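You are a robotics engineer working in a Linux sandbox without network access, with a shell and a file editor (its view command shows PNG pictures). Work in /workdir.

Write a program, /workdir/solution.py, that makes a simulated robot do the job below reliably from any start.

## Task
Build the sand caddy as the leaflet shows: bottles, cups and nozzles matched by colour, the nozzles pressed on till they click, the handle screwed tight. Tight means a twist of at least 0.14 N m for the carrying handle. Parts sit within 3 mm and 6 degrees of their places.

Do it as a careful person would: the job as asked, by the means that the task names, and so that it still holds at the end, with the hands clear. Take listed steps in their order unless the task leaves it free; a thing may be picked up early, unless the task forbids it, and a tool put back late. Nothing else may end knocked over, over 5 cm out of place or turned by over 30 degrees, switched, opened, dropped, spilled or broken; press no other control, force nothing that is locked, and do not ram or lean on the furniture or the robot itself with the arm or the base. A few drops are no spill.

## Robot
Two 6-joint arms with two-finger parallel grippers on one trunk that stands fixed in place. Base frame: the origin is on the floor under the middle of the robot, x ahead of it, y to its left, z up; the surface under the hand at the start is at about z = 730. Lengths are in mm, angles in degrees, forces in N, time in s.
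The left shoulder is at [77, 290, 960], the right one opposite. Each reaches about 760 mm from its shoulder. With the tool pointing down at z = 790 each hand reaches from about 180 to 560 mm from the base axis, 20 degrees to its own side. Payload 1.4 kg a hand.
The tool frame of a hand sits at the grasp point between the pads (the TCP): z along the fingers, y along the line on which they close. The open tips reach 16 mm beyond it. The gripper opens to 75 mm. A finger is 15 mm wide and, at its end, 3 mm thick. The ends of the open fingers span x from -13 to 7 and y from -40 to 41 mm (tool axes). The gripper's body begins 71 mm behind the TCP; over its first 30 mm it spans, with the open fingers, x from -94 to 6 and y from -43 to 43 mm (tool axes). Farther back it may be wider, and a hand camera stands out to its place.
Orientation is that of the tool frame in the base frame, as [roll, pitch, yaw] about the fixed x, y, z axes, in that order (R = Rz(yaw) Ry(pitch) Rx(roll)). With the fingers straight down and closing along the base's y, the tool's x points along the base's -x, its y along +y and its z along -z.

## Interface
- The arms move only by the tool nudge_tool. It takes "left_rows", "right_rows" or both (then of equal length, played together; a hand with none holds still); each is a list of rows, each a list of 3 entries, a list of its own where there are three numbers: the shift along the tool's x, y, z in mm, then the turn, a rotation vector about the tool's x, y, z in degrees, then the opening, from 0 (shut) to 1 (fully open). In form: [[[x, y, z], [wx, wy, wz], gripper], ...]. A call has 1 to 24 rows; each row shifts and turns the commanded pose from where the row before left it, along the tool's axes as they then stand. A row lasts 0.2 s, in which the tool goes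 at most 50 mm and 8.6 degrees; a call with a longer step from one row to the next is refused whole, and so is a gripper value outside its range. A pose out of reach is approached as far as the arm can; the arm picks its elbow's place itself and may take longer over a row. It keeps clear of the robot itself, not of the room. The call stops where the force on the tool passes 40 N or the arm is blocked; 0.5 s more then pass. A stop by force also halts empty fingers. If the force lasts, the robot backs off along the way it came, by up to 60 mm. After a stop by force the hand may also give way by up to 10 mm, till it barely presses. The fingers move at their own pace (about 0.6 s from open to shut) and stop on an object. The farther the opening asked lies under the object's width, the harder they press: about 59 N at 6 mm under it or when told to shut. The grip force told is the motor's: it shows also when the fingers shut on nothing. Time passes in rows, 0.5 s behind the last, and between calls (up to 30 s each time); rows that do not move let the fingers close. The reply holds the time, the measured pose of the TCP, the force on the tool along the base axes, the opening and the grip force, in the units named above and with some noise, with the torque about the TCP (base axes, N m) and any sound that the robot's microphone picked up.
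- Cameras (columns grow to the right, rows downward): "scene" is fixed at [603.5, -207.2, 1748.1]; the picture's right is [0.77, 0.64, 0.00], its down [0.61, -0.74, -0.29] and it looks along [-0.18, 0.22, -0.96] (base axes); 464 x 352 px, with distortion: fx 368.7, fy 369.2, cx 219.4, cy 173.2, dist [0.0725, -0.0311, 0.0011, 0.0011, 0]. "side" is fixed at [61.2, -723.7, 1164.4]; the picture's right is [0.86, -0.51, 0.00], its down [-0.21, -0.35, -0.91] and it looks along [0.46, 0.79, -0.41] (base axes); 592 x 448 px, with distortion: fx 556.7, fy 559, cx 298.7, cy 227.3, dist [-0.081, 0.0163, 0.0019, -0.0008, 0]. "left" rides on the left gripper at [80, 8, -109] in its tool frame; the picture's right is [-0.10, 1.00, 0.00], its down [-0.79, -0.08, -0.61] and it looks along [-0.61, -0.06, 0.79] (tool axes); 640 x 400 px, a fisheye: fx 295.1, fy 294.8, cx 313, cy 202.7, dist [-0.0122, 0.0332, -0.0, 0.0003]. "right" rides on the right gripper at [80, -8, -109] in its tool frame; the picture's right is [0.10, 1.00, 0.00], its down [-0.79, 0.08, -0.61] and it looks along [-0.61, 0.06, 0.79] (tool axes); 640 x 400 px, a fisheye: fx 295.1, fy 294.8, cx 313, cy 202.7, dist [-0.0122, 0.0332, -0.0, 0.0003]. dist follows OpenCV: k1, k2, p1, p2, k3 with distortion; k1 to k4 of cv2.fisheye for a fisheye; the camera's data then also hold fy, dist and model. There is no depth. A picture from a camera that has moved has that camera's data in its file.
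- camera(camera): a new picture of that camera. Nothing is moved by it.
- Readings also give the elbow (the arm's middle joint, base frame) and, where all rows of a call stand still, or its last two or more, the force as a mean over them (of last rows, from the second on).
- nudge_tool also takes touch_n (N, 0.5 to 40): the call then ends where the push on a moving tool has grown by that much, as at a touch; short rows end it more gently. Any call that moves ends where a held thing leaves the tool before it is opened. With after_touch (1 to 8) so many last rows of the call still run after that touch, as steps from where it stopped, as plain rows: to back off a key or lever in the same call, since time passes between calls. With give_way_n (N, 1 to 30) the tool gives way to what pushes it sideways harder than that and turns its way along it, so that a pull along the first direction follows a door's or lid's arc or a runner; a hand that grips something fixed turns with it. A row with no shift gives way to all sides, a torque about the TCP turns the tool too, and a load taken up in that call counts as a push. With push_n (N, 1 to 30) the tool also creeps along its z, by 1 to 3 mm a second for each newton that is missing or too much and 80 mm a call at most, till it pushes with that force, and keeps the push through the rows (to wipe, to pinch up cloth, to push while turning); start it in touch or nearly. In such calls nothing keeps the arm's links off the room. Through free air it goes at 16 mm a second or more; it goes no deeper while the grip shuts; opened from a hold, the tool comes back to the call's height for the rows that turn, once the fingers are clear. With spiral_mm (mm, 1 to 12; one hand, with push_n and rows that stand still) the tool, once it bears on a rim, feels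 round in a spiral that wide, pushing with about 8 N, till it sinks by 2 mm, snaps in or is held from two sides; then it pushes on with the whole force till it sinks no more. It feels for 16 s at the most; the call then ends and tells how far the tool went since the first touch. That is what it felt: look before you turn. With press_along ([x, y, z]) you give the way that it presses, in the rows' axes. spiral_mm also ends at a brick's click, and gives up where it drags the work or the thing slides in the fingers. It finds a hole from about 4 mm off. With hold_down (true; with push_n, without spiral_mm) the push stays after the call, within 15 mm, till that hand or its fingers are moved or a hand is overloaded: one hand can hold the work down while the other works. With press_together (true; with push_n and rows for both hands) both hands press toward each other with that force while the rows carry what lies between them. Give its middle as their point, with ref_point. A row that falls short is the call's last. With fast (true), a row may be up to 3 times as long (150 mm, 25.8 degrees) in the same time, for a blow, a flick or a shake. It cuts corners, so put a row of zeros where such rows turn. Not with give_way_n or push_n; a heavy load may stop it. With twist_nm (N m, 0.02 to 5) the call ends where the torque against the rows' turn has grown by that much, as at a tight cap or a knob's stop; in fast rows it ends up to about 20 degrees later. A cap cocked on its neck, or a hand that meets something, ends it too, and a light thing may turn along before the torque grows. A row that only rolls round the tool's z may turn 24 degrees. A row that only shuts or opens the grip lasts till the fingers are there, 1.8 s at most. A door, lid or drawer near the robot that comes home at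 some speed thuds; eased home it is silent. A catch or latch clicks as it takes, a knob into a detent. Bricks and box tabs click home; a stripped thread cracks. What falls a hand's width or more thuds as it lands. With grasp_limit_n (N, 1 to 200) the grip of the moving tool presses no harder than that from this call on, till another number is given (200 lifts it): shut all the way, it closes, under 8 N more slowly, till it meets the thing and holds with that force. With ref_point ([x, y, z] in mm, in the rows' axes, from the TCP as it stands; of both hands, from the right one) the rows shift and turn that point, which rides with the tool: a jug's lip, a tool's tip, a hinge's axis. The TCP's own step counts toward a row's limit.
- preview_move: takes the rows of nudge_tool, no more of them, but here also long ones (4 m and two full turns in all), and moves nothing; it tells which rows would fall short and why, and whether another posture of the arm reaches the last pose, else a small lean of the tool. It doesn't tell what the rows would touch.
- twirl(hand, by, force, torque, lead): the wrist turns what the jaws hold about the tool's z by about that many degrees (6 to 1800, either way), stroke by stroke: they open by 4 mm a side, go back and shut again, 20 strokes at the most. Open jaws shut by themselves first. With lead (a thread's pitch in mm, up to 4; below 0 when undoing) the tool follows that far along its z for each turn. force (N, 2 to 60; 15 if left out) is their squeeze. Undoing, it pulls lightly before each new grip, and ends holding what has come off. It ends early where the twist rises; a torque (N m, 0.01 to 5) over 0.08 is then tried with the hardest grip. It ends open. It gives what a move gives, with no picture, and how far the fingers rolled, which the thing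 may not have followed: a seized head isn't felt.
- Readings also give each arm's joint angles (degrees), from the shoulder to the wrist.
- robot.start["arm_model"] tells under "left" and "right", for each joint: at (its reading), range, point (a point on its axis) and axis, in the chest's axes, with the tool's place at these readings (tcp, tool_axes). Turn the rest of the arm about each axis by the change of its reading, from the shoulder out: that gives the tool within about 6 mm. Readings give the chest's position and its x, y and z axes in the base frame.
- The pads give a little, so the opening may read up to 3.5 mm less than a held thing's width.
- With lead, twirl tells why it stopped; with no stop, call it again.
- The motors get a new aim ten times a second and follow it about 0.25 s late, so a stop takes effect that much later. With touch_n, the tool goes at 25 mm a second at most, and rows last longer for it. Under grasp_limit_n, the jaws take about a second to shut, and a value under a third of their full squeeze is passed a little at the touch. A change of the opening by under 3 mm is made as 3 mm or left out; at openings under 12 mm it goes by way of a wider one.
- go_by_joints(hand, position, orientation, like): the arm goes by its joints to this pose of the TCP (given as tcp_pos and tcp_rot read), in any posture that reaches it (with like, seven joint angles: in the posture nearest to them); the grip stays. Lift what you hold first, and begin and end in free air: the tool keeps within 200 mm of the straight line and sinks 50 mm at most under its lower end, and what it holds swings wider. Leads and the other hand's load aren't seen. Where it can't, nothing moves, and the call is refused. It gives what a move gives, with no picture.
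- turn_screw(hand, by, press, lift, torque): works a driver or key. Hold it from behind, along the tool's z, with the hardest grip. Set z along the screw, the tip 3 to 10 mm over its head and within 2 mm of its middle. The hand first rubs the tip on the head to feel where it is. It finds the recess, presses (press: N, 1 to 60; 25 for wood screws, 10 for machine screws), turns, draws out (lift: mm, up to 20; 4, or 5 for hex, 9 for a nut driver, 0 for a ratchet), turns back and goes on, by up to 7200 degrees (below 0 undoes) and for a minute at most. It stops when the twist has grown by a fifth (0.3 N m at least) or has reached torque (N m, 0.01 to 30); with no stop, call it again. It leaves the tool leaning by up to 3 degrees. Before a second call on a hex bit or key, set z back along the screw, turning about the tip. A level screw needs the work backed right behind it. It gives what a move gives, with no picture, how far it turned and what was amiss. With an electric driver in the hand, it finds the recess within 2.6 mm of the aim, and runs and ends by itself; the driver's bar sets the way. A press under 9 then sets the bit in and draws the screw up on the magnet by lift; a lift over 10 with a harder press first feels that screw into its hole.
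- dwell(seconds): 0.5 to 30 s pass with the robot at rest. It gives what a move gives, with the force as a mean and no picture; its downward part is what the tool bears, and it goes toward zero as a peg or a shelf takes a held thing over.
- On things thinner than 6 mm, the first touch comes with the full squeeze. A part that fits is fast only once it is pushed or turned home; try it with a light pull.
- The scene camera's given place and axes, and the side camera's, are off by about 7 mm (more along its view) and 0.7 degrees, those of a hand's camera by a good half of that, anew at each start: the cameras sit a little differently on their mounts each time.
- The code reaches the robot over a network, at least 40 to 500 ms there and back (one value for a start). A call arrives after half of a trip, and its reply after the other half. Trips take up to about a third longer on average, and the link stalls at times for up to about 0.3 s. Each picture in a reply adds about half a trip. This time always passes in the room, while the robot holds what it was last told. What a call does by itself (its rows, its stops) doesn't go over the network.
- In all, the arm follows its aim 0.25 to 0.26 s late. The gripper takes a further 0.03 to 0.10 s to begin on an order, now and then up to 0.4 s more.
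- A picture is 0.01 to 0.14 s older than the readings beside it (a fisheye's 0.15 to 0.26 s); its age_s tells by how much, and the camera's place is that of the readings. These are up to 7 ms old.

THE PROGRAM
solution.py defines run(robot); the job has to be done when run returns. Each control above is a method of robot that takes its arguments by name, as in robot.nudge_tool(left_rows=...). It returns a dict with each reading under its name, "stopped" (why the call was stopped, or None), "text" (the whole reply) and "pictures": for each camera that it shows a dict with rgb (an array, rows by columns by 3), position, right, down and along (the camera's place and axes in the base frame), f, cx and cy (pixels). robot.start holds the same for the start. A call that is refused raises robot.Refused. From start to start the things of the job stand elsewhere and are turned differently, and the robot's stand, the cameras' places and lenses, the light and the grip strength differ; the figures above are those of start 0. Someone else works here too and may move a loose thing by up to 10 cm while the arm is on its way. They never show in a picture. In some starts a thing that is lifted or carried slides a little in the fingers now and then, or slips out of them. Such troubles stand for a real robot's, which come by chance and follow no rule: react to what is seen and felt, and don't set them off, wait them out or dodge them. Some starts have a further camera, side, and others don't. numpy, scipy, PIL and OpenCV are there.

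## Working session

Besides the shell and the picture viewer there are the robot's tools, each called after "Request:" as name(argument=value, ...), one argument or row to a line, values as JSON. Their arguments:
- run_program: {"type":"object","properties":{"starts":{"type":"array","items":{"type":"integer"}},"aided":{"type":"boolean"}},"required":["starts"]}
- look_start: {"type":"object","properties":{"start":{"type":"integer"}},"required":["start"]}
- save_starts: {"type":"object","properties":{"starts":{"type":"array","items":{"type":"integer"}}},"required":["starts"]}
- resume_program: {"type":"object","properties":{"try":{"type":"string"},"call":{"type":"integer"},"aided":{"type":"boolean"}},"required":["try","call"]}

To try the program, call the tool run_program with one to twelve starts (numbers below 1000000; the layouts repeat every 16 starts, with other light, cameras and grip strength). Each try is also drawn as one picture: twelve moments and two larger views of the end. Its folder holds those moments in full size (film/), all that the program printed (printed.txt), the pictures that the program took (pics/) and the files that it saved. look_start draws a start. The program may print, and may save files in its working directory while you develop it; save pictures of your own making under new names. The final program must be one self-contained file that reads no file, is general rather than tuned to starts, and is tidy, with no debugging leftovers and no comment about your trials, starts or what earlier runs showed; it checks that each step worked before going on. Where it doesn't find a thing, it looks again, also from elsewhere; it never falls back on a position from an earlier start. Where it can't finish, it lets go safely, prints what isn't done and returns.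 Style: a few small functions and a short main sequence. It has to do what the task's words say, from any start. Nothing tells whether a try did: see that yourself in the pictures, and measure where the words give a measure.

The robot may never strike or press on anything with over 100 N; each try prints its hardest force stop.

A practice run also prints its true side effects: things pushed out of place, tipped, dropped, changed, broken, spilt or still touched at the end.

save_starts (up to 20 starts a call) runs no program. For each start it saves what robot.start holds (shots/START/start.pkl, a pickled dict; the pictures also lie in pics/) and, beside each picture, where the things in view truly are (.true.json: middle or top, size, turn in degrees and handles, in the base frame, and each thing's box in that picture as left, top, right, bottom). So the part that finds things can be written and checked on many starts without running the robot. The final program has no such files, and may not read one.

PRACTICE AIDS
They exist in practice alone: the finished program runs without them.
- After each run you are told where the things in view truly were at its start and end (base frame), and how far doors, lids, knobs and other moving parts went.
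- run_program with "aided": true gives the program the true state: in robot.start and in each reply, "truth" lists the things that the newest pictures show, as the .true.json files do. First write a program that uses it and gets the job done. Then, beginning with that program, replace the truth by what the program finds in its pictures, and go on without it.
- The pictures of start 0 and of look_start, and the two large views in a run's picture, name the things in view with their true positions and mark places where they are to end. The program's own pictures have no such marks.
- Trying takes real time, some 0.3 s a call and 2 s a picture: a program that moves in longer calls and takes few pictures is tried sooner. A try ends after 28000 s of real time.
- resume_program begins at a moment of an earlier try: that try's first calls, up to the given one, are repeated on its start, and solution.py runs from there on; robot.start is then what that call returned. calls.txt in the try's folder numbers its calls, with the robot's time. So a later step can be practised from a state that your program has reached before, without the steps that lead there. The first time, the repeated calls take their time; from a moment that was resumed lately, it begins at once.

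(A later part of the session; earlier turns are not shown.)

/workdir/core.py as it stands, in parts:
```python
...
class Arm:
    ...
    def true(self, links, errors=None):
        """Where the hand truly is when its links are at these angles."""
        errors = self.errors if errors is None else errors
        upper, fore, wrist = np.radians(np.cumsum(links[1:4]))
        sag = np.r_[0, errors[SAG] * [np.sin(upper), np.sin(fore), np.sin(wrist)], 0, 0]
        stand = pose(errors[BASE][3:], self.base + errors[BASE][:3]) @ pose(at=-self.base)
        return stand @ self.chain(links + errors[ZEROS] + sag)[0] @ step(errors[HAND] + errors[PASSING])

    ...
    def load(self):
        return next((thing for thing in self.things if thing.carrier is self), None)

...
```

```bash
cd /workdir && for s in 101 3 6 9 12 7; do echo == $s; grep -E "PLAN|MOVER|DRAW|PRINT|!!|PLACED" runs/035_start$s/dev.txt | grep -v snap | cut -c1-190 | head -42; done; grep -E "DRAW|drag call" runs/035_start101/dev.txt | cut -c1-150
```

```text
== 101
PLAN {'purple bottle': array([-20., -95.,   0.])}
DRAW call 23 right from [443.51 -52.05 730.  ] to [310.   -28.63 730.  ] true ([443.0, -34.0, 747.0], -80.0, 0, [730.0, 764.0])
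DRAWN call 53 at [322.62 -29.8  730.  ] true ([321.0, -21.0, 747.0], -81.0, 0, [730.0, 764.0])
MOVER away to [ 290.   -123.63  730.  ]
DRAW call 83 left from [322.62 -29.8  730.  ] to [ 290.   -123.63  730.  ] true ([321.0, -21.0, 747.0], -81.0, 0, [730.0, 764.0])
   !! 113 nudge_tool stopped in row 3 (left hand): the arm was blocked; the commanded pose is now the measured one ['stopped in row 3 (left hand): the arm was blocked; the commanded pose is 
DRAWN call 132 at [ 282.78 -131.34  730.  ] true ([287.0, -123.0, 747.0], -82.0, 0, [730.0, 764.0])
MOVER done; est [ 282.78 -131.34  730.  ] true ([287.0, -123.0, 747.0], -82.0, 0, [730.0, 764.0])
PRINT Trying again: the foot has been moved
DRAW call 156 right from [ 281.35 -129.92  730.  ] to [310.   -28.63 730.  ] true ([287.0, -123.0, 747.0], -82.0, 0, [730.0, 764.0])
   !! 161 nudge_tool stopped in row 5 (right hand): the force on the tool passed its limit at 40 N (the readings are from after the stop); the commanded pose is now the measured one ['stoppe
   !! 179 nudge_tool stopped in row 3 (right hand): the force on the tool passed its limit at 40 N (the readings are from after the stop); the commanded pose is now the measured one ['stoppe
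   !! 192 nudge_tool stopped in row 3 (right hand): the force on the tool passed its limit at 41 N (the readings are from after the stop); the commanded pose is now the measured one ['stoppe
   !! 205 nudge_tool stopped in row 3 (right hand): the force on the tool passed its limit at 41 N (the readings are from after the stop); the commanded pose is now the measured one ['stoppe
   !! 246 nudge_tool stopped in row 3 (right hand): the force on the tool passed its limit at 40 N (the readings are from after the stop); the commanded pose is now the measured one ['stoppe
   !! 259 nudge_tool stopped in row 2 (right hand): the force on the tool passed its limit at 40 N (the readings are from after the stop); the commanded pose is now the measured one ['stoppe
   !! 272 nudge_tool stopped in row 3 (right hand): the force on the tool passed its limit at 40 N (the readings are from after the stop); the commanded pose is now the measured one ['stoppe
   !! 315 nudge_tool stopped in row 2 (right hand): the force on the tool passed its limit at 41 N (the readings are from after the stop); the commanded pose is now the measured one ['stoppe
   !! 328 nudge_tool stopped in row 3 (right hand): the force on the tool passed its limit at 41 N (the readings are from after the stop); the commanded pose is now the measured one ['stoppe
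   !! 341 nudge_tool stopped in row 3 (right hand): the force on the tool passed its limit at 41 N (the readings are from after the stop); the commanded pose is now the measured one ['stoppe
   !! 380 nudge_tool stopped in row 3 (right hand): the force on the tool passed its limit at 40 N (the readings are from after the stop); the commanded pose is now the measured one ['stoppe
   !! 393 nudge_tool stopped in row 3 (right hand): the force on the tool passed its limit at 41 N (the readings are from after the stop); the commanded pose is now the measured one ['stoppe
   !! 406 nudge_tool stopped in row 3 (right hand): the force on the tool passed its limit at 41 N (the readings are from after the stop); the commanded pose is now the measured one ['stoppe
   !! 449 nudge_tool stopped in row 2 (right hand): the force on the tool passed its limit at 42 N (the readings are from after the stop); the commanded pose is now the measured one ['stoppe
   !! 462 nudge_tool stopped in row 3 (right hand): the force on the tool passed its limit at 41 N (the readings are from after the stop); the commanded pose is now the measured one ['stoppe
   !! 475 nudge_tool stopped in row 3 (right hand): the force on the tool passed its limit at 41 N (the readings are from after the stop); the commanded pose is now the measured one ['stoppe
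   !! 514 nudge_tool stopped in row 3 (right hand): the force on the tool passed its limit at 43 N (the readings are from after the stop); the commanded pose is now the measured one ['stoppe
   !! 527 nudge_tool stopped in row 3 (right hand): the force on the tool passed its limit at 40 N (the readings are from after the stop); the commanded pose is now the measured one ['stoppe
   !! 540 nudge_tool stopped in row 3 (right hand): the force on the tool passed its limit at 40 N (the readings are from after the stop); the commanded pose is now the measured one ['stoppe
PRINT Trying again: the foot could not be drawn near
DRAW call 557 right from [ 279.79 -127.71  730.  ] to [310.   -28.63 730.  ] true ([285.0, -122.0, 747.0], -82.0, 0, [730.0, 764.0])
   !! 581 nudge_tool stopped in row 3 (right hand): the force on the tool passed its limit at 40 N (the readings are from after the stop); the commanded pose is now the measured one ['stoppe
   !! 594 nudge_tool stopped in row 3 (right hand): the force on the tool passed its limit at 40 N (the readings are from after the stop); the commanded pose is now the measured one ['stoppe
   !! 607 nudge_tool stopped in row 3 (right hand): the force on the tool passed its limit at 41 N (the readings are from after the stop); the commanded pose is now the measured one ['stoppe
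   !! 634 nudge_tool stopped in row 1 (right hand): the force on the tool passed its limit at 40 N (the readings are from after the stop); the commanded pose is now the measured one ['stoppe
   !! 651 nudge_tool stopped in row 3 (right hand): the force on the tool passed its limit at 42 N (the readings are from after the stop); the commanded pose is now the measured one ['stoppe
   !! 666 nudge_tool stopped in row 2 (right hand): the force on the tool passed its limit at 41 N (the readings are from after the stop); the commanded pose is now the measured one ['stoppe
   !! 679 nudge_tool stopped in row 3 (right hand): the force on the tool passed its limit at 40 N (the readings are from after the stop); the commanded pose is now the measured one ['stoppe
   !! 716 nudge_tool stopped in row 3 (right hand): the force on the tool passed its limit at 40 N (the readings are from after the stop); the commanded pose is now the measured one ['stoppe
   !! 729 nudge_tool stopped in row 3 (right hand): the force on the tool passed its limit at 42 N (the readings are from after the stop); the commanded pose is now the measured one ['stoppe
   !! 742 nudge_tool stopped in row 3 (right hand): the force on the tool passed its limit at 42 N (the readings are from after the stop); the commanded pose is now the measured one ['stoppe
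   !! 783 nudge_tool stopped in row 3 (right hand): the force on the tool passed its limit at 41 N (the readings are from after the stop); the commanded pose is now the measured one ['stoppe
== 3
PLAN {'purple bottle': array([-80., -55.,   0.])}
DRAW call 22 left from [493.22  48.86 730.  ] to [310.    26.87 730.  ] true ([491.0, 37.0, 747.0], -93.0, 0, [730.0, 764.0])
DRAWN call 56 at [323.96  27.68 730.  ] true ([322.0, 21.0, 747.0], -88.0, 0, [730.0, 764.0])
MOVER away to [230.   -28.13 730.  ]
DRAW call 82 left from [323.96  27.68 730.  ] to [230.   -28.13 730.  ] true ([322.0, 21.0, 747.0], -88.0, 0, [730.0, 764.0])
   !! 104 nudge_tool None ["left hand out of reach, approached as far as the arm can: row 2 (row 2: the arm would meet the robot's body; short by 14.0 mm and 1.0 degrees)"]
   !! 179 nudge_tool None ["left hand out of reach, approached as far as the arm can: row 2 (row 2: the arm would meet the robot's body; short by 8.0 mm and 2.0 degrees)"]
   !! 202 nudge_tool None ["left hand out of reach, approached as far as the arm can: row 1 (row 1: the arm would meet the robot's body; short by 4.0 mm and 1.0 degrees)"]
   !! 228 nudge_tool None ["left hand out of reach, approached as far as the arm can: row 1 (row 1: the arm would meet the robot's body; short by 8.0 mm and 2.0 degrees)"]
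MOVER failed the foot could not be drawn near
MOVER done; est [280.03  -6.53 730.  ] true ([277.0, -12.0, 747.0], -88.0, 0, [730.0, 764.0])
PRINT Trying again: the foot has been moved
DRAW call 258 left from [280.3   -5.32 730.  ] to [310.    26.87 730.  ] true ([277.0, -12.0, 747.0], -88.0, 0, [730.0, 764.0])
DRAWN call 282 at [305.67  21.8  730.  ] true ([303.0, 15.0, 747.0], -88.0, 0, [730.0, 764.0])
PLACED purple bottle call 314 t 367.4 ([283.0, 68.0, 782.0], -9.0, 0, [744.0, 821.0]) base ([303.0, 15.0, 747.0], -88.0, 0, [730.0, 764.0])
PLACED blue bottle call 348 t 411.0 ([347.0, 51.0, 782.0], 101.0, 0, [744.0, 821.0]) base ([303.0, 15.0, 747.0], -88.0, 0, [730.0, 764.0])
== 6
PLAN {'purple bottle': array([-85.,  10.,   0.])}
DRAW call 22 left from [462.52  29.67 730.  ] to [310.    16.32 730.  ] true ([461.0, 25.0, 747.0], -76.0, 0, [730.0, 764.0])
DRAWN call 54 at [314.83  15.91 730.  ] true ([314.0, 8.0, 747.0], -78.0, 0, [730.0, 764.0])
MOVER away to [225.    26.32 730.  ]
DRAW call 83 left from [314.83  15.91 730.  ] to [225.    26.32 730.  ] true ([314.0, 8.0, 747.0], -78.0, 0, [730.0, 764.0])
MOVER failed the foot could not be drawn near
MOVER done; est [277.18  14.57 730.  ] true ([276.0, 7.0, 747.0], -82.0, 0, [730.0, 764.0])
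PRINT Trying again: the foot has been moved
DRAW call 224 left from [277.64  15.3  730.  ] to [310.    16.32 730.  ] true ([276.0, 7.0, 747.0], -82.0, 0, [730.0, 764.0])
DRAWN call 250 at [301.18  19.4  730.  ] true ([300.0, 12.0, 747.0], -83.0, 0, [730.0, 764.0])
PLACED purple bottle call 284 t 395.1 ([276.0, 64.0, 782.0], 12.0, 0, [744.0, 821.0]) base ([300.0, 12.0, 747.0], -83.0, 0, [730.0, 764.0])
PLACED blue bottle call 316 t 442.2 ([340.0, 51.0, 782.0], -108.0, 0, [744.0, 821.0]) base ([300.0, 12.0, 747.0], -83.0, 0, [730.0, 764.0])
== 9
PLAN {'purple bottle': array([-80., -55.,   0.])}
DRAW call 23 right from [453.92 -42.87 730.  ] to [310.   -23.58 730.  ] true ([448.0, -19.0, 747.0], -60.0, 0, [730.0, 764.0])
DRAWN call 59 at [306.84 -21.48 730.  ] true ([302.0, 2.0, 747.0], -60.0, 0, [730.0, 764.0])
MOVER away to [230.   -78.58 730.  ]
DRAW call 86 left from [306.84 -21.48 730.  ] to [230.   -78.58 730.  ] true ([302.0, 2.0, 747.0], -60.0, 0, [730.0, 764.0])
   !! 105 nudge_tool None ["left hand out of reach, approached as far as the arm can: row 2 (row 2: the arm would meet the robot's body; short by 4.0 mm and 1.0 degrees)"]
MOVER failed the foot could not be drawn near
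MOVER done; est [292.61 -33.86 730.  ] true ([287.0, -10.0, 747.0], -63.0, 0, [730.0, 764.0])
PLACED purple bottle call 216 t 312.3 ([248.0, 30.0, 782.0], -30.0, 0, [744.0, 821.0]) base ([287.0, -10.0, 747.0], -63.0, 0, [730.0, 764.0])
PLACED blue bottle call 248 t 357.8 ([312.0, 41.0, 782.0], 51.0, 0, [744.0, 821.0]) base ([287.0, -10.0, 747.0], -63.0, 0, [730.0, 764.0])
== 12
PLAN {'purple bottle': array([-75.,  60.,   0.])}
DRAW call 22 left from [467.88  18.19 730.  ] to [310.  10. 730.] true ([465.0, 28.0, 747.0], -9.0, 0, [730.0, 764.0])
DRAWN call 56 at [323.    10.85 730.  ] true ([321.0, 17.0, 747.0], -10.0, 0, [730.0, 764.0])
MOVER away to [235.  70. 730.]
DRAW call 85 left from [323.    10.85 730.  ] to [235.  70. 730.] true ([321.0, 17.0, 747.0], -10.0, 0, [730.0, 764.0])
MOVER failed the foot could not be drawn near
MOVER done; est [294.51  26.13 730.  ] true ([292.0, 33.0, 747.0], -11.0, 0, [730.0, 764.0])
PRINT Trying again: the left hand finds no way to reach with the purple bottle
PLACED purple bottle call 284 t 358.3 ([237.0, 26.0, 782.0], 1.0, 0, [744.0, 821.0]) base ([292.0, 33.0, 747.0], -11.0, 0, [730.0, 764.0])
PLACED blue bottle call 317 t 405.4 ([269.0, 85.0, 782.0], 103.0, 0, [744.0, 821.0]) base ([292.0, 33.0, 747.0], -11.0, 0, [730.0, 764.0])
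== 7
PLAN {'purple bottle': array([-75.,  60.,   0.])}
DRAW call 23 right from [ 457.73 -109.67  730.  ] to [310. -55. 730.] true ([453.0, -96.0, 747.0], 148.0, 0, [730.0, 764.0])
DRAWN call 57 at [315.4  -55.23 730.  ] true ([313.0, -40.0, 747.0], 148.0, 0, [730.0, 764.0])
MOVER away to [235.   5. 730.]
DRAW call 90 right from [315.4  -55.23 730.  ] to [235.   5. 730.] true ([313.0, -40.0, 747.0], 148.0, 0, [730.0, 764.0])
   !! 109 nudge_tool None ["right hand out of reach, approached as far as the arm can: row 1 (row 1: the arm would meet the robot's body; short by 3.0 mm and 0.0 degrees)"]
   !! 157 nudge_tool None ["right hand out of reach, approached as far as the arm can: row 1 (row 1: the arm would meet the robot's body; short by 4.0 mm and 1.0 degrees)"]
   !! 181 nudge_tool None ["right hand out of reach, approached as far as the arm can: row 2 (row 2: the arm would meet the robot's body; short by 7.0 mm and 2.0 degrees)"]
   !! 204 nudge_tool None ["right hand out of reach, approached as far as the arm can: row 1 (row 1: the arm would meet the robot's body; short by 8.0 mm and 2.0 degrees)"]
   !! 227 nudge_tool None ["right hand out of reach, approached as far as the arm can: row 1 (row 1: the arm would meet the robot's body; short by 9.0 mm and 2.0 degrees)"]
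MOVER failed the foot could not be drawn near
MOVER done; est [294.07 -35.69 730.  ] true ([290.0, -19.0, 747.0], 147.0, 0, [730.0, 764.0])
PRINT Trying again: the foot has been moved
DRAW call 261 left from [292.98 -35.56 730.  ] to [310. -55. 730.] true ([290.0, -19.0, 747.0], 147.0, 0, [730.0, 764.0])
   !! 286 nudge_tool stopped in row 3 (left hand): the arm was blocked; the commanded pose is now the measured one ['stopped in row 3 (left hand): the arm was blocked; the commanded pose is 
   !! 301 nudge_tool stopped in row 1 (left hand): the arm was blocked; the commanded pose is now the measured one ['stopped in row 1 (left hand): the arm was blocked; the commanded pose is 
   !! 316 nudge_tool stopped in row 3 (left hand): the arm was blocked; the commanded pose is now the measured one ['stopped in row 3 (left hand): the arm was blocked; the commanded pose is 
   !! 349 nudge_tool stopped in row 3 (left hand): the arm was blocked; the commanded pose is now the measured one ['stopped in row 3 (left hand): the arm was blocked; the commanded pose is 
   !! 364 nudge_tool stopped in row 3 (left hand): the arm was blocked; the commanded pose is now the measured one ['stopped in row 3 (left hand): the arm was blocked; the commanded pose is 
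   !! 379 nudge_tool stopped in row 3 (left hand): the arm was blocked; the commanded pose is now the measured one ['stopped in row 3 (left hand): the arm was blocked; the commanded pose is 
   !! 412 nudge_tool stopped in row 3 (left hand): the arm was blocked; the commanded pose is now the measured one ['stopped in row 3 (left hand): the arm was blocked; the commanded pose is 
   !! 427 nudge_tool stopped in row 3 (left hand): the arm was blocked; the commanded pose is now the measured one ['stopped in row 3 (left hand): the arm was blocked; the commanded pose is 
   !! 442 nudge_tool stopped in row 3 (left hand): the arm was blocked; the commanded pose is now the measured one ['stopped in row 3 (left hand): the arm was blocked; the commanded pose is 
< truncated lines 120-428 >
   drag call 881 foot [ 277.5  -125.41  730.19] tilt 11 head 38 F [-0.1 -7.  10.7] lead mm [13.17 48.61  1.5 ]
   drag call 883 foot [ 277.79 -124.3   730.28] tilt 11 head 38 F [ -1.9 -11.7  14.6] lead mm [18.45 73.06  5.86]
   drag call 885 foot [ 278.14 -123.07  730.26] tilt 11 head 38 F [ -2.5 -17.3  18.6] lead mm [22.54 97.04 11.87]
   drag call 887 foot [ 278.22 -121.63  730.04] tilt 11 head 38 F [ -2.5 -22.6  23.1] lead mm [ 25.34 120.57  19.34]
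   drag call 889 foot [ 276.49 -126.45  730.  ] tilt 11 head 38 F [-0.6 -1.9  2. ] lead mm [-2.3  8.3 -1.4]
   drag call 905 foot [ 276.87 -125.82  729.88] tilt 12 head 38 F [-1.6 -5.5  9.4] lead mm [11.11 18.34 -3.79]
   drag call 907 foot [ 276.97 -125.17  729.9 ] tilt 12 head 38 F [-1.1 -8.2 10.7] lead mm [14.48 33.57 -2.92]
   drag call 909 foot [ 277.21 -124.42  730.11] tilt 12 head 38 F [ -0.5 -10.6  13.2] lead mm [17.67 48.48 -1.27]
   drag call 911 foot [ 277.22 -123.5   729.81] tilt 12 head 38 F [ -1.6 -14.2  17.4] lead mm [20.84 63.07  1.32]
   drag call 913 foot [ 277.74 -122.97  729.71] tilt 12 head 38 F [ -1.9 -17.6  20.5] lead mm [23.16 77.88  4.63]
   drag call 915 foot [ 277.05 -121.64  729.29] tilt 10 head 38 F [  0.1 -21.3  24.6] lead mm [ 26.24 103.68   8.58]
   drag call 918 foot [ 276.21 -127.94  730.26] tilt 10 head 38 F [ 0.7 -0.2  0.3] lead mm [-0.4  0.5  0. ]
   drag call 920 foot [ 276.41 -126.8   730.28] tilt 10 head 38 F [-0.1 -3.6  7.6] lead mm [ 7.06 24.08 -0.26]
   drag call 922 foot [ 276.74 -124.76  730.12] tilt 11 head 38 F [ 0.1 -6.8 11.8] lead mm [13.14 48.66  2.57]
   drag call 924 foot [ 276.94 -123.74  730.3 ] tilt 11 head 38 F [ -0.9 -14.7  11.8] lead mm [18.88 73.48  6.15]
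   drag call 926 foot [ 277.27 -122.58  730.13] tilt 10 head 38 F [ -1.4 -20.   16.6] lead mm [23.03 97.5  11.23]
   drag call 928 foot [ 277.48 -121.52  730.01] tilt 10 head 38 F [ -2.  -22.6  21.3] lead mm [ 25.47 121.46  19.08]
   drag call 931 foot [ 276.44 -127.75  730.56] tilt 10 head 38 F [ 0.  -0.3  0.5] lead mm [-0.6  0.5 -0.1]
   drag call 933 foot [ 276.61 -126.18  730.49] tilt 10 head 38 F [ 0.9 -3.7  6.1] lead mm [ 6.85 23.95 -0.56]
   drag call 935 foot [ 276.97 -125.01  730.39] tilt 11 head 38 F [ 0.3 -7.5  9.5] lead mm [13.21 48.35  1.74]
   drag call 937 foot [ 277.38 -123.81  729.99] tilt 11 head 38 F [  1.  -12.3  13. ] lead mm [18.65 72.68  6.47]
   drag call 939 foot [ 277.44 -122.72  730.17] tilt 11 head 38 F [ -1.9 -17.4  17.6] lead mm [23.03 97.12 12.28]
   drag call 941 foot [ 277.7  -121.13  730.04] tilt 11 head 38 F [  0.  -22.   21.7] lead mm [ 25.77 120.61  19.47]
   drag call 944 foot [ 276.4  -128.    730.47] tilt 10 head 38 F [-0.5 -0.2  0.6] lead mm [-0.3  0.8 -0.1]
   drag call 946 foot [ 276.5  -125.55  730.48] tilt 10 head 38 F [ 0.7 -2.5  6.3] lead mm [ 6.83 23.91 -0.56]
   drag call 948 foot [ 276.73 -124.12  730.18] tilt 11 head 38 F [-0.4 -8.  10.6] lead mm [13.32 48.37  1.94]
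   drag call 950 foot [ 276.87 -123.15  730.17] tilt 11 head 38 F [ -0.7 -13.2  14.3] lead mm [19.12 72.93  6.21]
   drag call 952 foot [ 277.44 -122.21  730.16] tilt 11 head 38 F [ -2.5 -16.4  19.6] lead mm [23.52 97.03 12.15]
   drag call 954 foot [ 277.61 -121.02  729.94] tilt 11 head 38 F [ -1.8 -22.1  22. ] lead mm [ 26.61 120.67  19.59]
   drag call 956 foot [ 275.92 -125.81  730.  ] tilt 11 head 38 F [ 0.8 -1.1  0.2] lead mm [-2.3  2.5 -1.2]
DRAW call 960 right from [ 277.94 -125.87  730.  ] to [310.   -28.63 730.  ] true ([283.0, -120.0, 747.0], -83.0, 0, [730.0, 764.0])
   drag call 972 foot [ 277.05 -125.67  730.04] tilt 12 head 38 F [-1.2 -6.1  5.7] lead mm [ 9.66 17.49 -3.26]
   drag call 974 foot [ 276.7  -125.02  729.8 ] tilt 12 head 38 F [-1.9 -9.3 11.4] lead mm [13.41 32.9  -2.58]
   drag call 976 foot [ 276.8  -124.27  729.91] tilt 12 head 38 F [ -0.6 -12.   12.7] lead mm [16.57 47.89 -1.02]
   drag call 978 foot [ 277.26 -123.68  730.02] tilt 12 head 38 F [ -0.7 -14.7  15.4] lead mm [19.37 62.59  1.42]
   drag call 980 foot [ 277.42 -123.02  729.92] tilt 12 head 38 F [ -1.5 -17.3  19.5] lead mm [21.82 77.39  4.67]
   drag call 982 foot [ 276.86 -121.69  729.74] tilt 10 head 38 F [ -1.3 -21.2  22. ] lead mm [ 25.19 102.82   8.49]
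   drag call 985 foot [ 275.75 -127.82  730.51] tilt 10 head 39 F [ 1.3 -0.5  0.9] lead mm [-0.5  0.5 -0. ]
   drag call 987 foot [ 275.65 -126.37  730.43] tilt 10 head 39 F [ 0.2 -2.9  5.9] lead mm [ 7.22 24.25 -0.36]
   drag call 989 foot [ 275.77 -124.74  730.4 ] tilt 11 head 38 F [-0.3 -7.5 10.2] lead mm [14.04 48.49  2.09]
   drag call 991 foot [ 276.41 -123.78  730.1 ] tilt 11 head 38 F [ -1.4 -12.6  14.1] lead mm [19.8  72.76  6.41]
   drag call 993 foot [ 276.67 -122.66  730.19] tilt 11 head 38 F [ -2.1 -18.3  18.7] lead mm [24.37 97.03 12.2 ]
   drag call 995 foot [ 277.34 -121.66  729.75] tilt 10 head 38 F [ -2.3 -22.8  21.8] lead mm [ 27.06 120.67  19.52]
   drag call 998 foot [ 275.99 -127.71  730.39] tilt 9 head 38 F [-0.1  0.3  0.9] lead mm [-0.7  0.7  0.2]
   drag call 1000 foot [ 276.31 -126.45  730.53] tilt 10 head 38 F [ 3.2 -4.3  5.5] lead mm [ 7.15 24.   -0.26]
   drag call 1002 foot [ 276.69 -125.32  730.42] tilt 10 head 38 F [ 0.1 -8.3  9.9] lead mm [13.34 48.6   1.96]
   drag call 1004 foot [ 276.75 -123.94  730.2 ] tilt 11 head 38 F [ -1.2 -13.2  13.9] lead mm [18.85 72.95  6.57]
   drag call 1006 foot [ 277.22 -122.79  730.09] tilt 11 head 38 F [ -0.9 -16.8  16. ] lead mm [23.34 96.63 12.85]
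   drag call 1008 foot [ 277.47 -121.59  730.18] tilt 11 head 38 F [ -3.3 -21.7  22.5] lead mm [ 26.19 120.4   20.37]
   drag call 1011 foot [ 275.91 -127.86  730.61] tilt 10 head 38 F [0.8 0.4 0.5] lead mm [-0.3  0.5  0. ]
   drag call 1013 foot [ 276.06 -125.87  730.52] tilt 10 head 39 F [ 1.2 -3.1  7. ] lead mm [ 7.12 23.98 -0.46]
   drag call 1015 foot [ 276.22 -124.41  730.11] tilt 11 head 39 F [-0.5 -6.7 10.1] lead mm [13.68 48.53  1.96]
   drag call 1017 foot [ 276.74 -123.53  730.21] tilt 11 head 38 F [ -2.  -13.5  13. ] lead mm [19.49 72.92  6.11]
   drag call 1019 foot [ 276.99 -122.46  730.09] tilt 11 head 38 F [ -3.  -17.1  16. ] lead mm [23.98 97.26 11.94]
   drag call 1021 foot [ 277.29 -121.32  729.76] tilt 11 head 38 F [ -2.2 -23.3  22.9] lead mm [ 27.07 120.98  19.42]
   drag call 1023 foot [ 275.76 -126.21  730.  ] tilt 10 head 38 F [ 0.3 -0.8  3.7] lead mm [-2.4  7.8 -1.4]
   drag call 1035 foot [ 276.1  -124.97  730.17] tilt 13 head 38 F [-0.3 -5.2  8.4] lead mm [ 0.58 13.5  -5.72]
   drag call 1037 foot [ 276.09 -124.6   730.13] tilt 12 head 38 F [ 0.6 -8.2 11.3] lead mm [ 4.31 28.81 -5.73]
   drag call 1039 foot [ 276.33 -124.19  730.13] tilt 12 head 38 F [  0.8 -11.3  14.3] lead mm [ 7.79 43.78 -4.56]
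   drag call 1041 foot [ 276.32 -123.28  730.12] tilt 12 head 38 F [ -0.8 -12.4  16.8] lead mm [10.78 58.63 -2.63]
   drag call 1043 foot [ 276.89 -122.17  730.22] tilt 12 head 38 F [  0.3 -16.6  20.3] lead mm [13.24 72.71 -0.  ]
   drag call 1045 foot [ 276.37 -121.46  730.04] tilt 10 head 38 F [  0.5 -19.7  23. ] lead mm [16.79 98.57  3.1 ]
   drag call 1047 foot [ 276.7  -119.95  729.84] tilt 10 head 38 F [  1.5 -24.1  27.8] lead mm [ 19.24 122.19  11.07]
   drag call 1050 foot [ 276.1  -127.47  730.85] tilt 10 head 39 F [ 0.1 -0.1  0.8] lead mm [-0.5  0.5 -0.1]
   drag call 1052 foot [ 275.76 -124.99  730.75] tilt 10 head 39 F [ 1.4 -2.8  7. ] lead mm [ 7.18 23.77 -0.81]
   drag call 1054 foot [ 275.88 -123.77  730.62] tilt 10 head 38 F [-0.5 -7.  11.8] lead mm [14.17 48.18  1.26]
   drag call 1056 foot [ 276.25 -122.57  730.51] tilt 10 head 38 F [ -0.3 -12.5  15.6] lead mm [20.12 72.38  5.6 ]
   drag call 1058 foot [ 276.72 -121.28  730.2 ] tilt 11 head 38 F [ -2.  -15.9  20.4] lead mm [25.07 95.95 11.86]
   drag call 1060 foot [ 277.12 -120.09  730.29] tilt 11 head 38 F [ -2.2 -19.8  23.2] lead mm [ 28.56 119.47  19.32]
   drag call 1063 foot [ 276.25 -127.13  730.85] tilt 10 head 38 F [0.9 0.5 0.8] lead mm [-0.4  0.3 -0.1]
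   drag call 1065 foot [ 275.96 -124.81  730.72] tilt 10 head 38 F [ 0.  -2.2  5.5] lead mm [ 7.21 23.7  -0.84]
   drag call 1067 foot [ 276.4  -124.04  730.62] tilt 10 head 38 F [-0.3 -8.5 10.9] lead mm [13.91 48.28  1.08]
   drag call 1069 foot [ 276.79 -122.83  730.6 ] tilt 10 head 38 F [ -0.5 -12.3  16.2] lead mm [19.41 72.6   5.18]
   drag call 1071 foot [ 276.91 -121.86  730.29] tilt 10 head 38 F [ -1.5 -17.1  18.5] lead mm [23.99 96.88 11.34]
   drag call 1073 foot [ 277.58 -120.81  730.09] tilt 11 head 38 F [ -3.4 -23.1  22.2] lead mm [ 26.91 120.42  19.05]
   drag call 1076 foot [ 275.98 -127.48  730.74] tilt 10 head 38 F [-0.5  1.1  0.8] lead mm [-0.2  0.1  0. ]
   drag call 1078 foot [ 276.12 -125.47  730.73] tilt 10 head 38 F [-0.3 -2.7  6.2] lead mm [ 6.98 23.72 -0.67]
   drag call 1080 foot [ 276.56 -124.29  730.63] tilt 10 head 38 F [-0.3 -7.4 11.2] lead mm [13.53 48.06  1.44]
   drag call 1082 foot [ 276.81 -123.18  730.72] tilt 11 head 38 F [  0.1 -11.8  13.5] lead mm [19.3  72.43  5.5 ]
   drag call 1084 foot [ 276.98 -122.16  730.51] tilt 11 head 38 F [ -1.6 -16.3  18.2] lead mm [24.06 96.56 11.3 ]
   drag call 1086 foot [ 275.93 -126.16  730.  ] tilt 11 head 38 F [0.2 0.5 0.4] lead mm [-1.9  2.8 -1. ]
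   drag call 1102 foot [ 276.08 -125.35  730.02] tilt 12 head 38 F [-0.9 -4.6  9.7] lead mm [ 7.58 13.67 -6.35]
   drag call 1104 foot [ 275.86 -124.5   729.78] tilt 12 head 38 F [-0.9 -8.1 12.3] lead mm [11.43 28.79 -5.86]
   drag call 1106 foot [ 275.8  -123.6   729.89] tilt 12 head 38 F [ -0.6 -11.3  15. ] lead mm [14.94 43.77 -4.43]
   drag call 1108 foot [ 275.87 -122.84  729.89] tilt 12 head 38 F [ -0.4 -13.7  17.7] lead mm [18.05 58.79 -2.28]
   drag call 1110 foot [ 276.23 -122.33  730.21] tilt 12 head 38 F [  0.  -16.4  21.4] lead mm [20.76 73.7   0.24]
   drag call 1112 foot [ 275.97 -121.2   729.93] tilt 11 head 38 F [ -1.8 -21.3  26.1] lead mm [24.97 99.04  3.45]
   drag call 1115 foot [ 274.9  -127.1   730.67] tilt 10 head 38 F [1.2 0.1 1.1] lead mm [-0.4  0.7  0.3]
   drag call 1117 foot [ 275.02 -125.59  730.59] tilt 10 head 38 F [ 1.3 -2.8  5.1] lead mm [ 7.6  23.99 -0.27]
   drag call 1119 foot [ 275.35 -123.84  730.47] tilt 11 head 38 F [-0.4 -6.3 10.9] lead mm [14.15 48.3   2.12]
   drag call 1121 foot [ 275.52 -122.82  730.46] tilt 11 head 38 F [ -1.  -12.5  13.1] lead mm [20.25 72.82  6.17]
   drag call 1123 foot [ 276.15 -121.86  730.06] tilt 11 head 38 F [ -2.4 -18.8  17.4] lead mm [24.92 96.88 12.15]
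   drag call 1125 foot [ 276.37 -120.83  730.23] tilt 11 head 38 F [ -2.7 -22.7  22.1] lead mm [ 28.37 120.55  19.18]
   drag call 1128 foot [ 274.56 -127.27  730.56] tilt 10 head 38 F [-0.2 -0.9  0.6] lead mm [-0.1  0.3 -0. ]
   drag call 1130 foot [ 274.76 -125.49  730.57] tilt 10 head 38 F [-0.6 -2.9  6.6] lead mm [ 7.42 24.03 -0.57]
   drag call 1132 foot [ 275.12 -124.43  730.37] tilt 11 head 38 F [ 0.2 -7.1  9.4] lead mm [14.31 48.51  1.64]
   drag call 1134 foot [ 275.7  -123.52  730.27] tilt 11 head 38 F [ -0.9 -12.9  14.7] lead mm [20.3  72.67  5.92]
   drag call 1136 foot [ 275.97 -122.41  730.26] tilt 11 head 38 F [ -2.7 -18.   19.5] lead mm [25.04 96.77 11.9 ]
   drag call 1138 foot [ 276.43 -121.18  729.83] tilt 11 head 38 F [ -2.3 -21.9  23.3] lead mm [ 28.03 120.37  19.55]
   drag call 1141 foot [ 275.04 -127.67  730.77] tilt 10 head 38 F [ 0.  -0.9  0.1] lead mm [-0.2  0.5  0.1]
   drag call 1143 foot [ 274.71 -125.64  730.57] tilt 10 head 38 F [-0.3 -2.9  5.6] lead mm [ 7.51 24.11 -0.45]
   drag call 1145 foot [ 275.17 -124.38  730.49] tilt 11 head 38 F [ 0.1 -9.2  9.4] lead mm [14.41 48.38  1.84]
   drag call 1147 foot [ 275.88 -123.37  730.38] tilt 11 head 38 F [ -2.7 -12.9  16.2] lead mm [20.16 72.7   5.89]
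   drag call 1149 foot [ 276.12 -122.31  730.07] tilt 11 head 38 F [ -3.1 -18.9  20.6] lead mm [24.97 97.   11.8 ]
   drag call 1151 foot [ 276.39 -121.07  730.24] tilt 11 head 38 F [ -3.4 -22.6  24.1] lead mm [ 28.24 120.63  18.67]
   drag call 1153 foot [ 274.55 -125.99  730.  ] tilt 10 head 38 F [ 0.5 -1.  -0.1] lead mm [-1.6  4.4 -0.9]
   drag call 1168 foot [ 274.99 -125.22  729.94] tilt 7 head 38 F [-1.1 -5.4  2.5] lead mm [11.53 17.   -0.93]
   drag call 1170 foot [ 274.91 -124.34  729.94] tilt 7 head 38 F [-1.4 -8.1  3.5] lead mm [15.37 32.22 -0.06]
   drag call 1172 foot [ 275.29 -123.53  729.94] tilt 7 head 38 F [-0.3 -9.8  7.5] lead mm [18.76 47.23  1.68]
   drag call 1174 foot [ 275.59 -123.21  729.96] tilt 7 head 38 F [  1.5 -11.7   7.7] lead mm [22.27 62.4   4.26]
   drag call 1176 foot [ 275.71 -122.09  730.05] tilt 7 head 38 F [  1.2 -13.1  10.4] lead mm [25.55 76.87  7.31]
   drag call 1178 foot [ 275.23 -121.2   729.66] tilt 5 head 39 F [  1.1 -17.7  14.2] lead mm [ 29.34 103.04  11.39]
   drag call 1180 foot [ 275.68 -119.43  729.86] tilt 6 head 39 F [  1.6 -22.8  14. ] lead mm [ 32.23 127.    20.44]
   drag call 1182 foot [286.23 -66.64 730.97] tilt 13 head 41 F [ -4.3 -16.   11.5] lead mm [ 29.2  102.91  29.67]
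   drag call 1184 foot [284.68 -66.74 729.42] tilt 5 head 39 F [ -2.1 -21.9  13.6] lead mm [ 38.29 130.88  25.09]
   drag call 1186 foot [297.85 -25.88 730.37] tilt 10 head 40 F [ -5.4 -16.7  12.3] lead mm [ 37.39 115.91  34.55]
   drag call 1188 foot [296.66 -25.19 729.83] tilt 9 head 40 F [ -7.3 -16.5  11.8] lead mm [ 51.03 114.78  32.79]
   drag call 1190 foot [297.54 -25.5  729.69] tilt 8 head 39 F [-10.  -16.1  13.7] lead mm [ 64.41 111.97  33.92]
   drag call 1192 foot [298.1  -26.08 729.62] tilt 8 head 39 F [-11.  -14.8  13. ] lead mm [ 76.15 109.9   36.27]
   drag call 1194 foot [299.33 -26.74 729.53] tilt 8 head 39 F [-12.3 -15.2  13.7] lead mm [ 86.45 108.09  39.03]
   drag call 1197 foot [295.73 -31.29 730.11] tilt 7 head 39 F [0.  0.9 0.9] lead mm [-0.3 -1.  -0. ]
   drag call 1199 foot [296.12 -32.03 729.93] tilt 7 head 39 F [-2.1 -1.2 -0.1] lead mm [11.29  3.42 -0.14]
   drag call 1201 foot [297.05 -31.72 729.73] tilt 7 head 39 F [-4.  -1.   2.8] lead mm [22.74  6.78  0.53]
   drag call 1203 foot [297.98 -31.85 729.94] tilt 7 head 39 F [-3.1  0.2  4.8] lead mm [33.57  9.95  1.52]
   drag call 1205 foot [298.19 -31.76 729.96] tilt 8 head 39 F [-6.6 -0.5  5.3] lead mm [43.61 13.55  2.87]
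   drag call 1207 foot [298.75 -31.79 729.86] tilt 8 head 39 F [-6.3 -0.6  6.7] lead mm [53.6 16.6  4.6]
   drag call 1209 foot [299.37 -31.89 729.77] tilt 8 head 39 F [-7.7 -2.4  6.4] lead mm [62.88 19.7   6.69]
   drag call 1211 foot [299.91 -31.89 729.68] tilt 8 head 39 F [-9.8 -0.5  8.7] lead mm [71.79 22.57  9.07]
   drag call 1213 foot [300.29 -32.   729.78] tilt 8 head 39 F [-11.3  -3.    8.5] lead mm [80.31 25.39 11.49]
   drag call 1215 foot [300.77 -32.04 729.69] tilt 8 head 39 F [-12.2  -2.6   9. ] lead mm [88.34 28.16 14.24]
   drag call 1217 foot [297.54 -32.69 730.  ] tilt 8 head 39 F [-0.5  0.2  0.1] lead mm [ 3.1 -0.2 -0.6]
DRAWN call 1221 at [295.69 -30.93 730.  ] true ([295.0, -26.0, 747.0], -80.0, 0, [730.0, 764.0])
```

```bash
cd /workdir && for s in 101 3 7; do echo == $s; grep -E "DRAW|drag call" runs/035_start$s/dev.txt | head -16 | cut -c1-130; done; echo; grep -E "DRAW|drag call" runs/035_start6/dev.txt | tail -12 | cut -c1-130; python3 - <<'EOF'
import json,glob
for t in json.load(open('shots/0/pics/000_scene.true.json')) if isinstance(json.load(open('shots/0/pics/000_scene.true.json')),list) else json.load(open('shots/0/pics/000_scene.true.json'))['things']:
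    if 'foot' in t['name']: print(t)
EOF
```

```text
== 101
DRAW call 23 right from [443.51 -52.05 730.  ] to [310.   -28.63 730.  ] true ([443.0, -34.0, 747.0], -80.0, 0, [730.0, 764.0])
   drag call 31 foot [443.1  -51.63 730.38] tilt 18 head 33 F [ 4.6 -1.1  4.8] lead mm [-20.52  -1.49  -8.66]
   drag call 33 foot [441.35 -51.73 730.53] tilt 17 head 32 F [ 5.7 -2.9  2.5] lead mm [-34.87  -0.16  -8.19]
   drag call 35 foot [440.01 -51.64 730.62] tilt 17 head 32 F [ 8.6 -2.9 -0.7] lead mm [-49.77   0.72  -7.14]
   drag call 37 foot [439.25 -50.98 730.61] tilt 17 head 32 F [11.9 -2.3 -1.2] lead mm [-65.19   0.7   -5.56]
   drag call 39 foot [434.41 -49.79 731.05] tilt 17 head 32 F [12.7 -1.8 -0.9] lead mm [-76.64  -0.2   -3.86]
   drag call 41 foot [400.31 -44.19 731.23] tilt 14 head 33 F [10.1 -1.  -1.6] lead mm [-71.36  -5.1   -2.54]
   drag call 43 foot [368.02 -39.58 731.18] tilt 14 head 34 F [ 9.3  0.8 -1.4] lead mm [-68.3   -8.81  -3.65]
   drag call 45 foot [337.77 -34.71 730.96] tilt 15 head 33 F [11.6 -0.5 -1.1] lead mm [-67.13 -12.03  -4.52]
   drag call 47 foot [316.16 -30.62 731.07] tilt 16 head 32 F [10.6 -0.8 -0.4] lead mm [-71.29 -15.54  -5.26]
   drag call 49 foot [319.99 -29.5  730.  ] tilt 16 head 32 F [-0.5 -0.5 -0.3] lead mm [-3.2  1.8 -0.1]
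DRAWN call 53 at [322.62 -29.8  730.  ] true ([321.0, -21.0, 747.0], -81.0, 0, [730.0, 764.0])
DRAW call 83 left from [322.62 -29.8  730.  ] to [ 290.   -123.63  730.  ] true ([321.0, -21.0, 747.0], -81.0, 0, [730.0, 764.0])
   drag call 95 foot [321.56 -30.61 730.19] tilt 14 head -51 F [0.  4.6 2.3] lead mm [  0.8  -11.67  -5.04]
   drag call 97 foot [321.35 -31.68 730.32] tilt 13 head -51 F [0.1 7.  4.9] lead mm [ -4.73 -26.57  -4.76]
   drag call 99 foot [321.37 -32.74 730.49] tilt 13 head -51 F [2.3 9.9 6.6] lead mm [-10.7  -41.13  -3.91]
== 3
DRAW call 22 left from [493.22  48.86 730.  ] to [310.    26.87 730.  ] true ([491.0, 37.0, 747.0], -93.0, 0, [730.0, 764.0])
   drag call 30 foot [492.81  47.54 730.28] tilt 18 head -30 F [ 4.9 -0.7  1.7] lead mm [-19.9   -0.22  -8.34]
   drag call 32 foot [491.01  47.98 730.58] tilt 17 head -30 F [7.4 0.7 1.1] lead mm [-34.25  -1.59  -7.15]
   drag call 34 foot [489.74  48.35 730.54] tilt 18 head -30 F [ 8.7  1.7 -0.2] lead mm [-49.02  -2.48  -5.36]
   drag call 36 foot [489.05  48.72 730.72] tilt 18 head -30 F [11.7  0.9 -3.2] lead mm [-64.18  -3.11  -2.92]
   drag call 38 foot [483.1   48.23 730.81] tilt 17 head -29 F [11.7  1.6 -1.9] lead mm [-74.51  -2.88  -0.08]
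   drag call 40 foot [448.69  44.36 730.65] tilt 14 head -30 F [10.1  0.2 -1.7] lead mm [-69.86   0.83   1.41]
   drag call 42 foot [417.52  41.68 730.12] tilt 14 head -30 F [ 9.4 -0.1 -1.1] lead mm [-68.67   3.73   0.92]
   drag call 44 foot [388.19  37.29 729.9 ] tilt 15 head -30 F [10.8 -0.3 -1.5] lead mm [-68.99   7.6    1.03]
   drag call 46 foot [354.44  33.89 729.9 ] tilt 14 head -30 F [ 9.8 -0.9 -1.5] lead mm [-64.58  11.23   1.32]
   drag call 48 foot [324.02  30.52 729.86] tilt 14 head -30 F [10.6 -0.9 -1.7] lead mm [-62.66  14.98   0.69]
   drag call 50 foot [317.36  29.9  729.66] tilt 15 head -30 F [11.5  0.1 -1.9] lead mm [-69.08  14.54   1.02]
   drag call 52 foot [321.43  26.86 730.  ] tilt 16 head -30 F [ 0.2  0.1 -0.6] lead mm [-3.2  1.4  0.3]
DRAWN call 56 at [323.96  27.68 730.  ] true ([322.0, 21.0, 747.0], -88.0, 0, [730.0, 764.0])
DRAW call 82 left from [323.96  27.68 730.  ] to [230.   -28.13 730.  ] true ([322.0, 21.0, 747.0], -88.0, 0, [730.0, 764.0])
   drag call 92 foot [322.49  26.68 730.62] tilt 15 head -46 F [3.4 1.7 5.1] lead mm [-10.03  -4.03  -5.25]
== 7
DRAW call 23 right from [ 457.73 -109.67  730.  ] to [310. -55. 730.] true ([453.0, -96.0, 747.0], 148.0, 0, [730.0, 764.0])
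   drag call 33 foot [ 457.44 -109.31  730.12] tilt 16 head 25 F [ 3.7 -0.9  3.1] lead mm [-12.35   1.46  -4.83]
   drag call 35 foot [ 456.46 -108.88  730.61] tilt 17 head 25 F [ 7.  -2.5  0.2] lead mm [-26.54   6.71  -4.51]
   drag call 37 foot [ 454.35 -109.18  730.64] tilt 17 head 25 F [ 7.3 -4.4 -1.4] lead mm [-39.71  12.01  -3.67]
   drag call 39 foot [ 453.39 -108.74  731.1 ] tilt 17 head 25 F [ 9.8 -5.6 -3.6] lead mm [-54.16  16.37  -2.77]
   drag call 41 foot [ 445.5  -105.22  730.5 ] tilt 16 head 25 F [ 9.7 -5.8 -0.6] lead mm [-62.18  17.23  -0.93]
   drag call 43 foot [415.96 -92.54 730.68] tilt 15 head 26 F [ 9.  -3.2 -1. ] lead mm [-61.06  10.63   0.14]
   drag call 45 foot [391.38 -84.41 730.44] tilt 15 head 26 F [ 9.6 -2.6 -3. ] lead mm [-64.56   8.41   0.34]
   drag call 47 foot [367.13 -75.61 730.43] tilt 15 head 26 F [ 9.5 -3.3 -0.4] lead mm [-68.52   6.05   0.96]
   drag call 49 foot [333.07 -65.96 730.44] tilt 14 head 25 F [10.  -3.  -0.4] lead mm [-63.05   1.41   0.87]
   drag call 51 foot [310.52 -58.08 730.46] tilt 15 head 25 F [10.3 -2.4  1. ] lead mm [-63.19  -0.53  -0.46]
   drag call 53 foot [314.53 -56.2  730.  ] tilt 15 head 25 F [ 0.1 -0.5 -1.7] lead mm [-2.6 -0.   0.2]
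DRAWN call 57 at [315.4  -55.23 730.  ] true ([313.0, -40.0, 747.0], 148.0, 0, [730.0, 764.0])
DRAW call 90 right from [315.4  -55.23 730.  ] to [235.   5. 730.] true ([313.0, -40.0, 747.0], 148.0, 0, [730.0, 764.0])
   drag call 99 foot [314.76 -55.21 730.34] tilt 15 head 44 F [ 2.8 -2.8  6.4] lead mm [-14.94   5.89  -6.9 ]
   drag call 101 foot [313.96 -55.08 730.65] tilt 16 head 43 F [ 5.6 -6.   2.9] lead mm [-27.    14.94  -7.28]

   drag call 177 foot [276.79  13.74 730.  ] tilt 17 head -51 F [-0.6 -0.2  0. ] lead mm [-2.5  0.9 -0.5]
   drag call 192 foot [276.03  14.06 730.66] tilt 17 head -52 F [ 4.9 -0.5  3.3] lead mm [-13.96   1.04  -3.73]
   drag call 194 foot [276.32  13.67 730.  ] tilt 17 head -52 F [ 1.1  0.5 -0.7] lead mm [-1.6 -0.3 -0.2]
DRAW call 224 left from [277.64  15.3  730.  ] to [310.    16.32 730.  ] true ([276.0, 7.0, 747.0], -82.0, 0, [730.0, 764.0])
   drag call 234 foot [278.    15.08 729.62] tilt 13 head -52 F [-5.6  0.1  3.7] lead mm [14.96  0.83 -4.75]
   drag call 236 foot [278.44  15.09 729.96] tilt 13 head -53 F [-8.  -1.3  5.3] lead mm [30.74  2.33 -5.25]
   drag call 238 foot [279.39  15.05 729.88] tilt 13 head -53 F [-11.1  -2.4   6.9] lead mm [45.92  4.13 -4.72]
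   drag call 240 foot [280.15  14.77 729.7 ] tilt 13 head -53 F [-16.1  -2.    7.6] lead mm [61.13  6.59 -3.37]
   drag call 242 foot [281.05  14.57 729.8 ] tilt 13 head -53 F [-18.1  -3.2   9.1] lead mm [75.97  9.56 -1.45]
   drag call 244 foot [304.75  19.11 730.08] tilt 14 head -55 F [-14.8  -1.3   8.5] lead mm [79.72 10.9   1.03]
   drag call 246 foot [300.93  19.71 730.  ] tilt 14 head -55 F [0.5 0.1 0.8] lead mm [ 3.4  0.4 -0.8]
DRAWN call 250 at [301.18  19.4  730.  ] true ([300.0, 12.0, 747.0], -83.0, 0, [730.0, 764.0])
{'name': 'caddy foot', 'centre': [512.0, 38.0, 747.0], 'size': [170.0, 170.0, 34.0], 'yaw': 28.0, 'tilt': 0, 'foot_top_z': [730.0, 764.0], 'box': [220, 165, 282, 226]}
```

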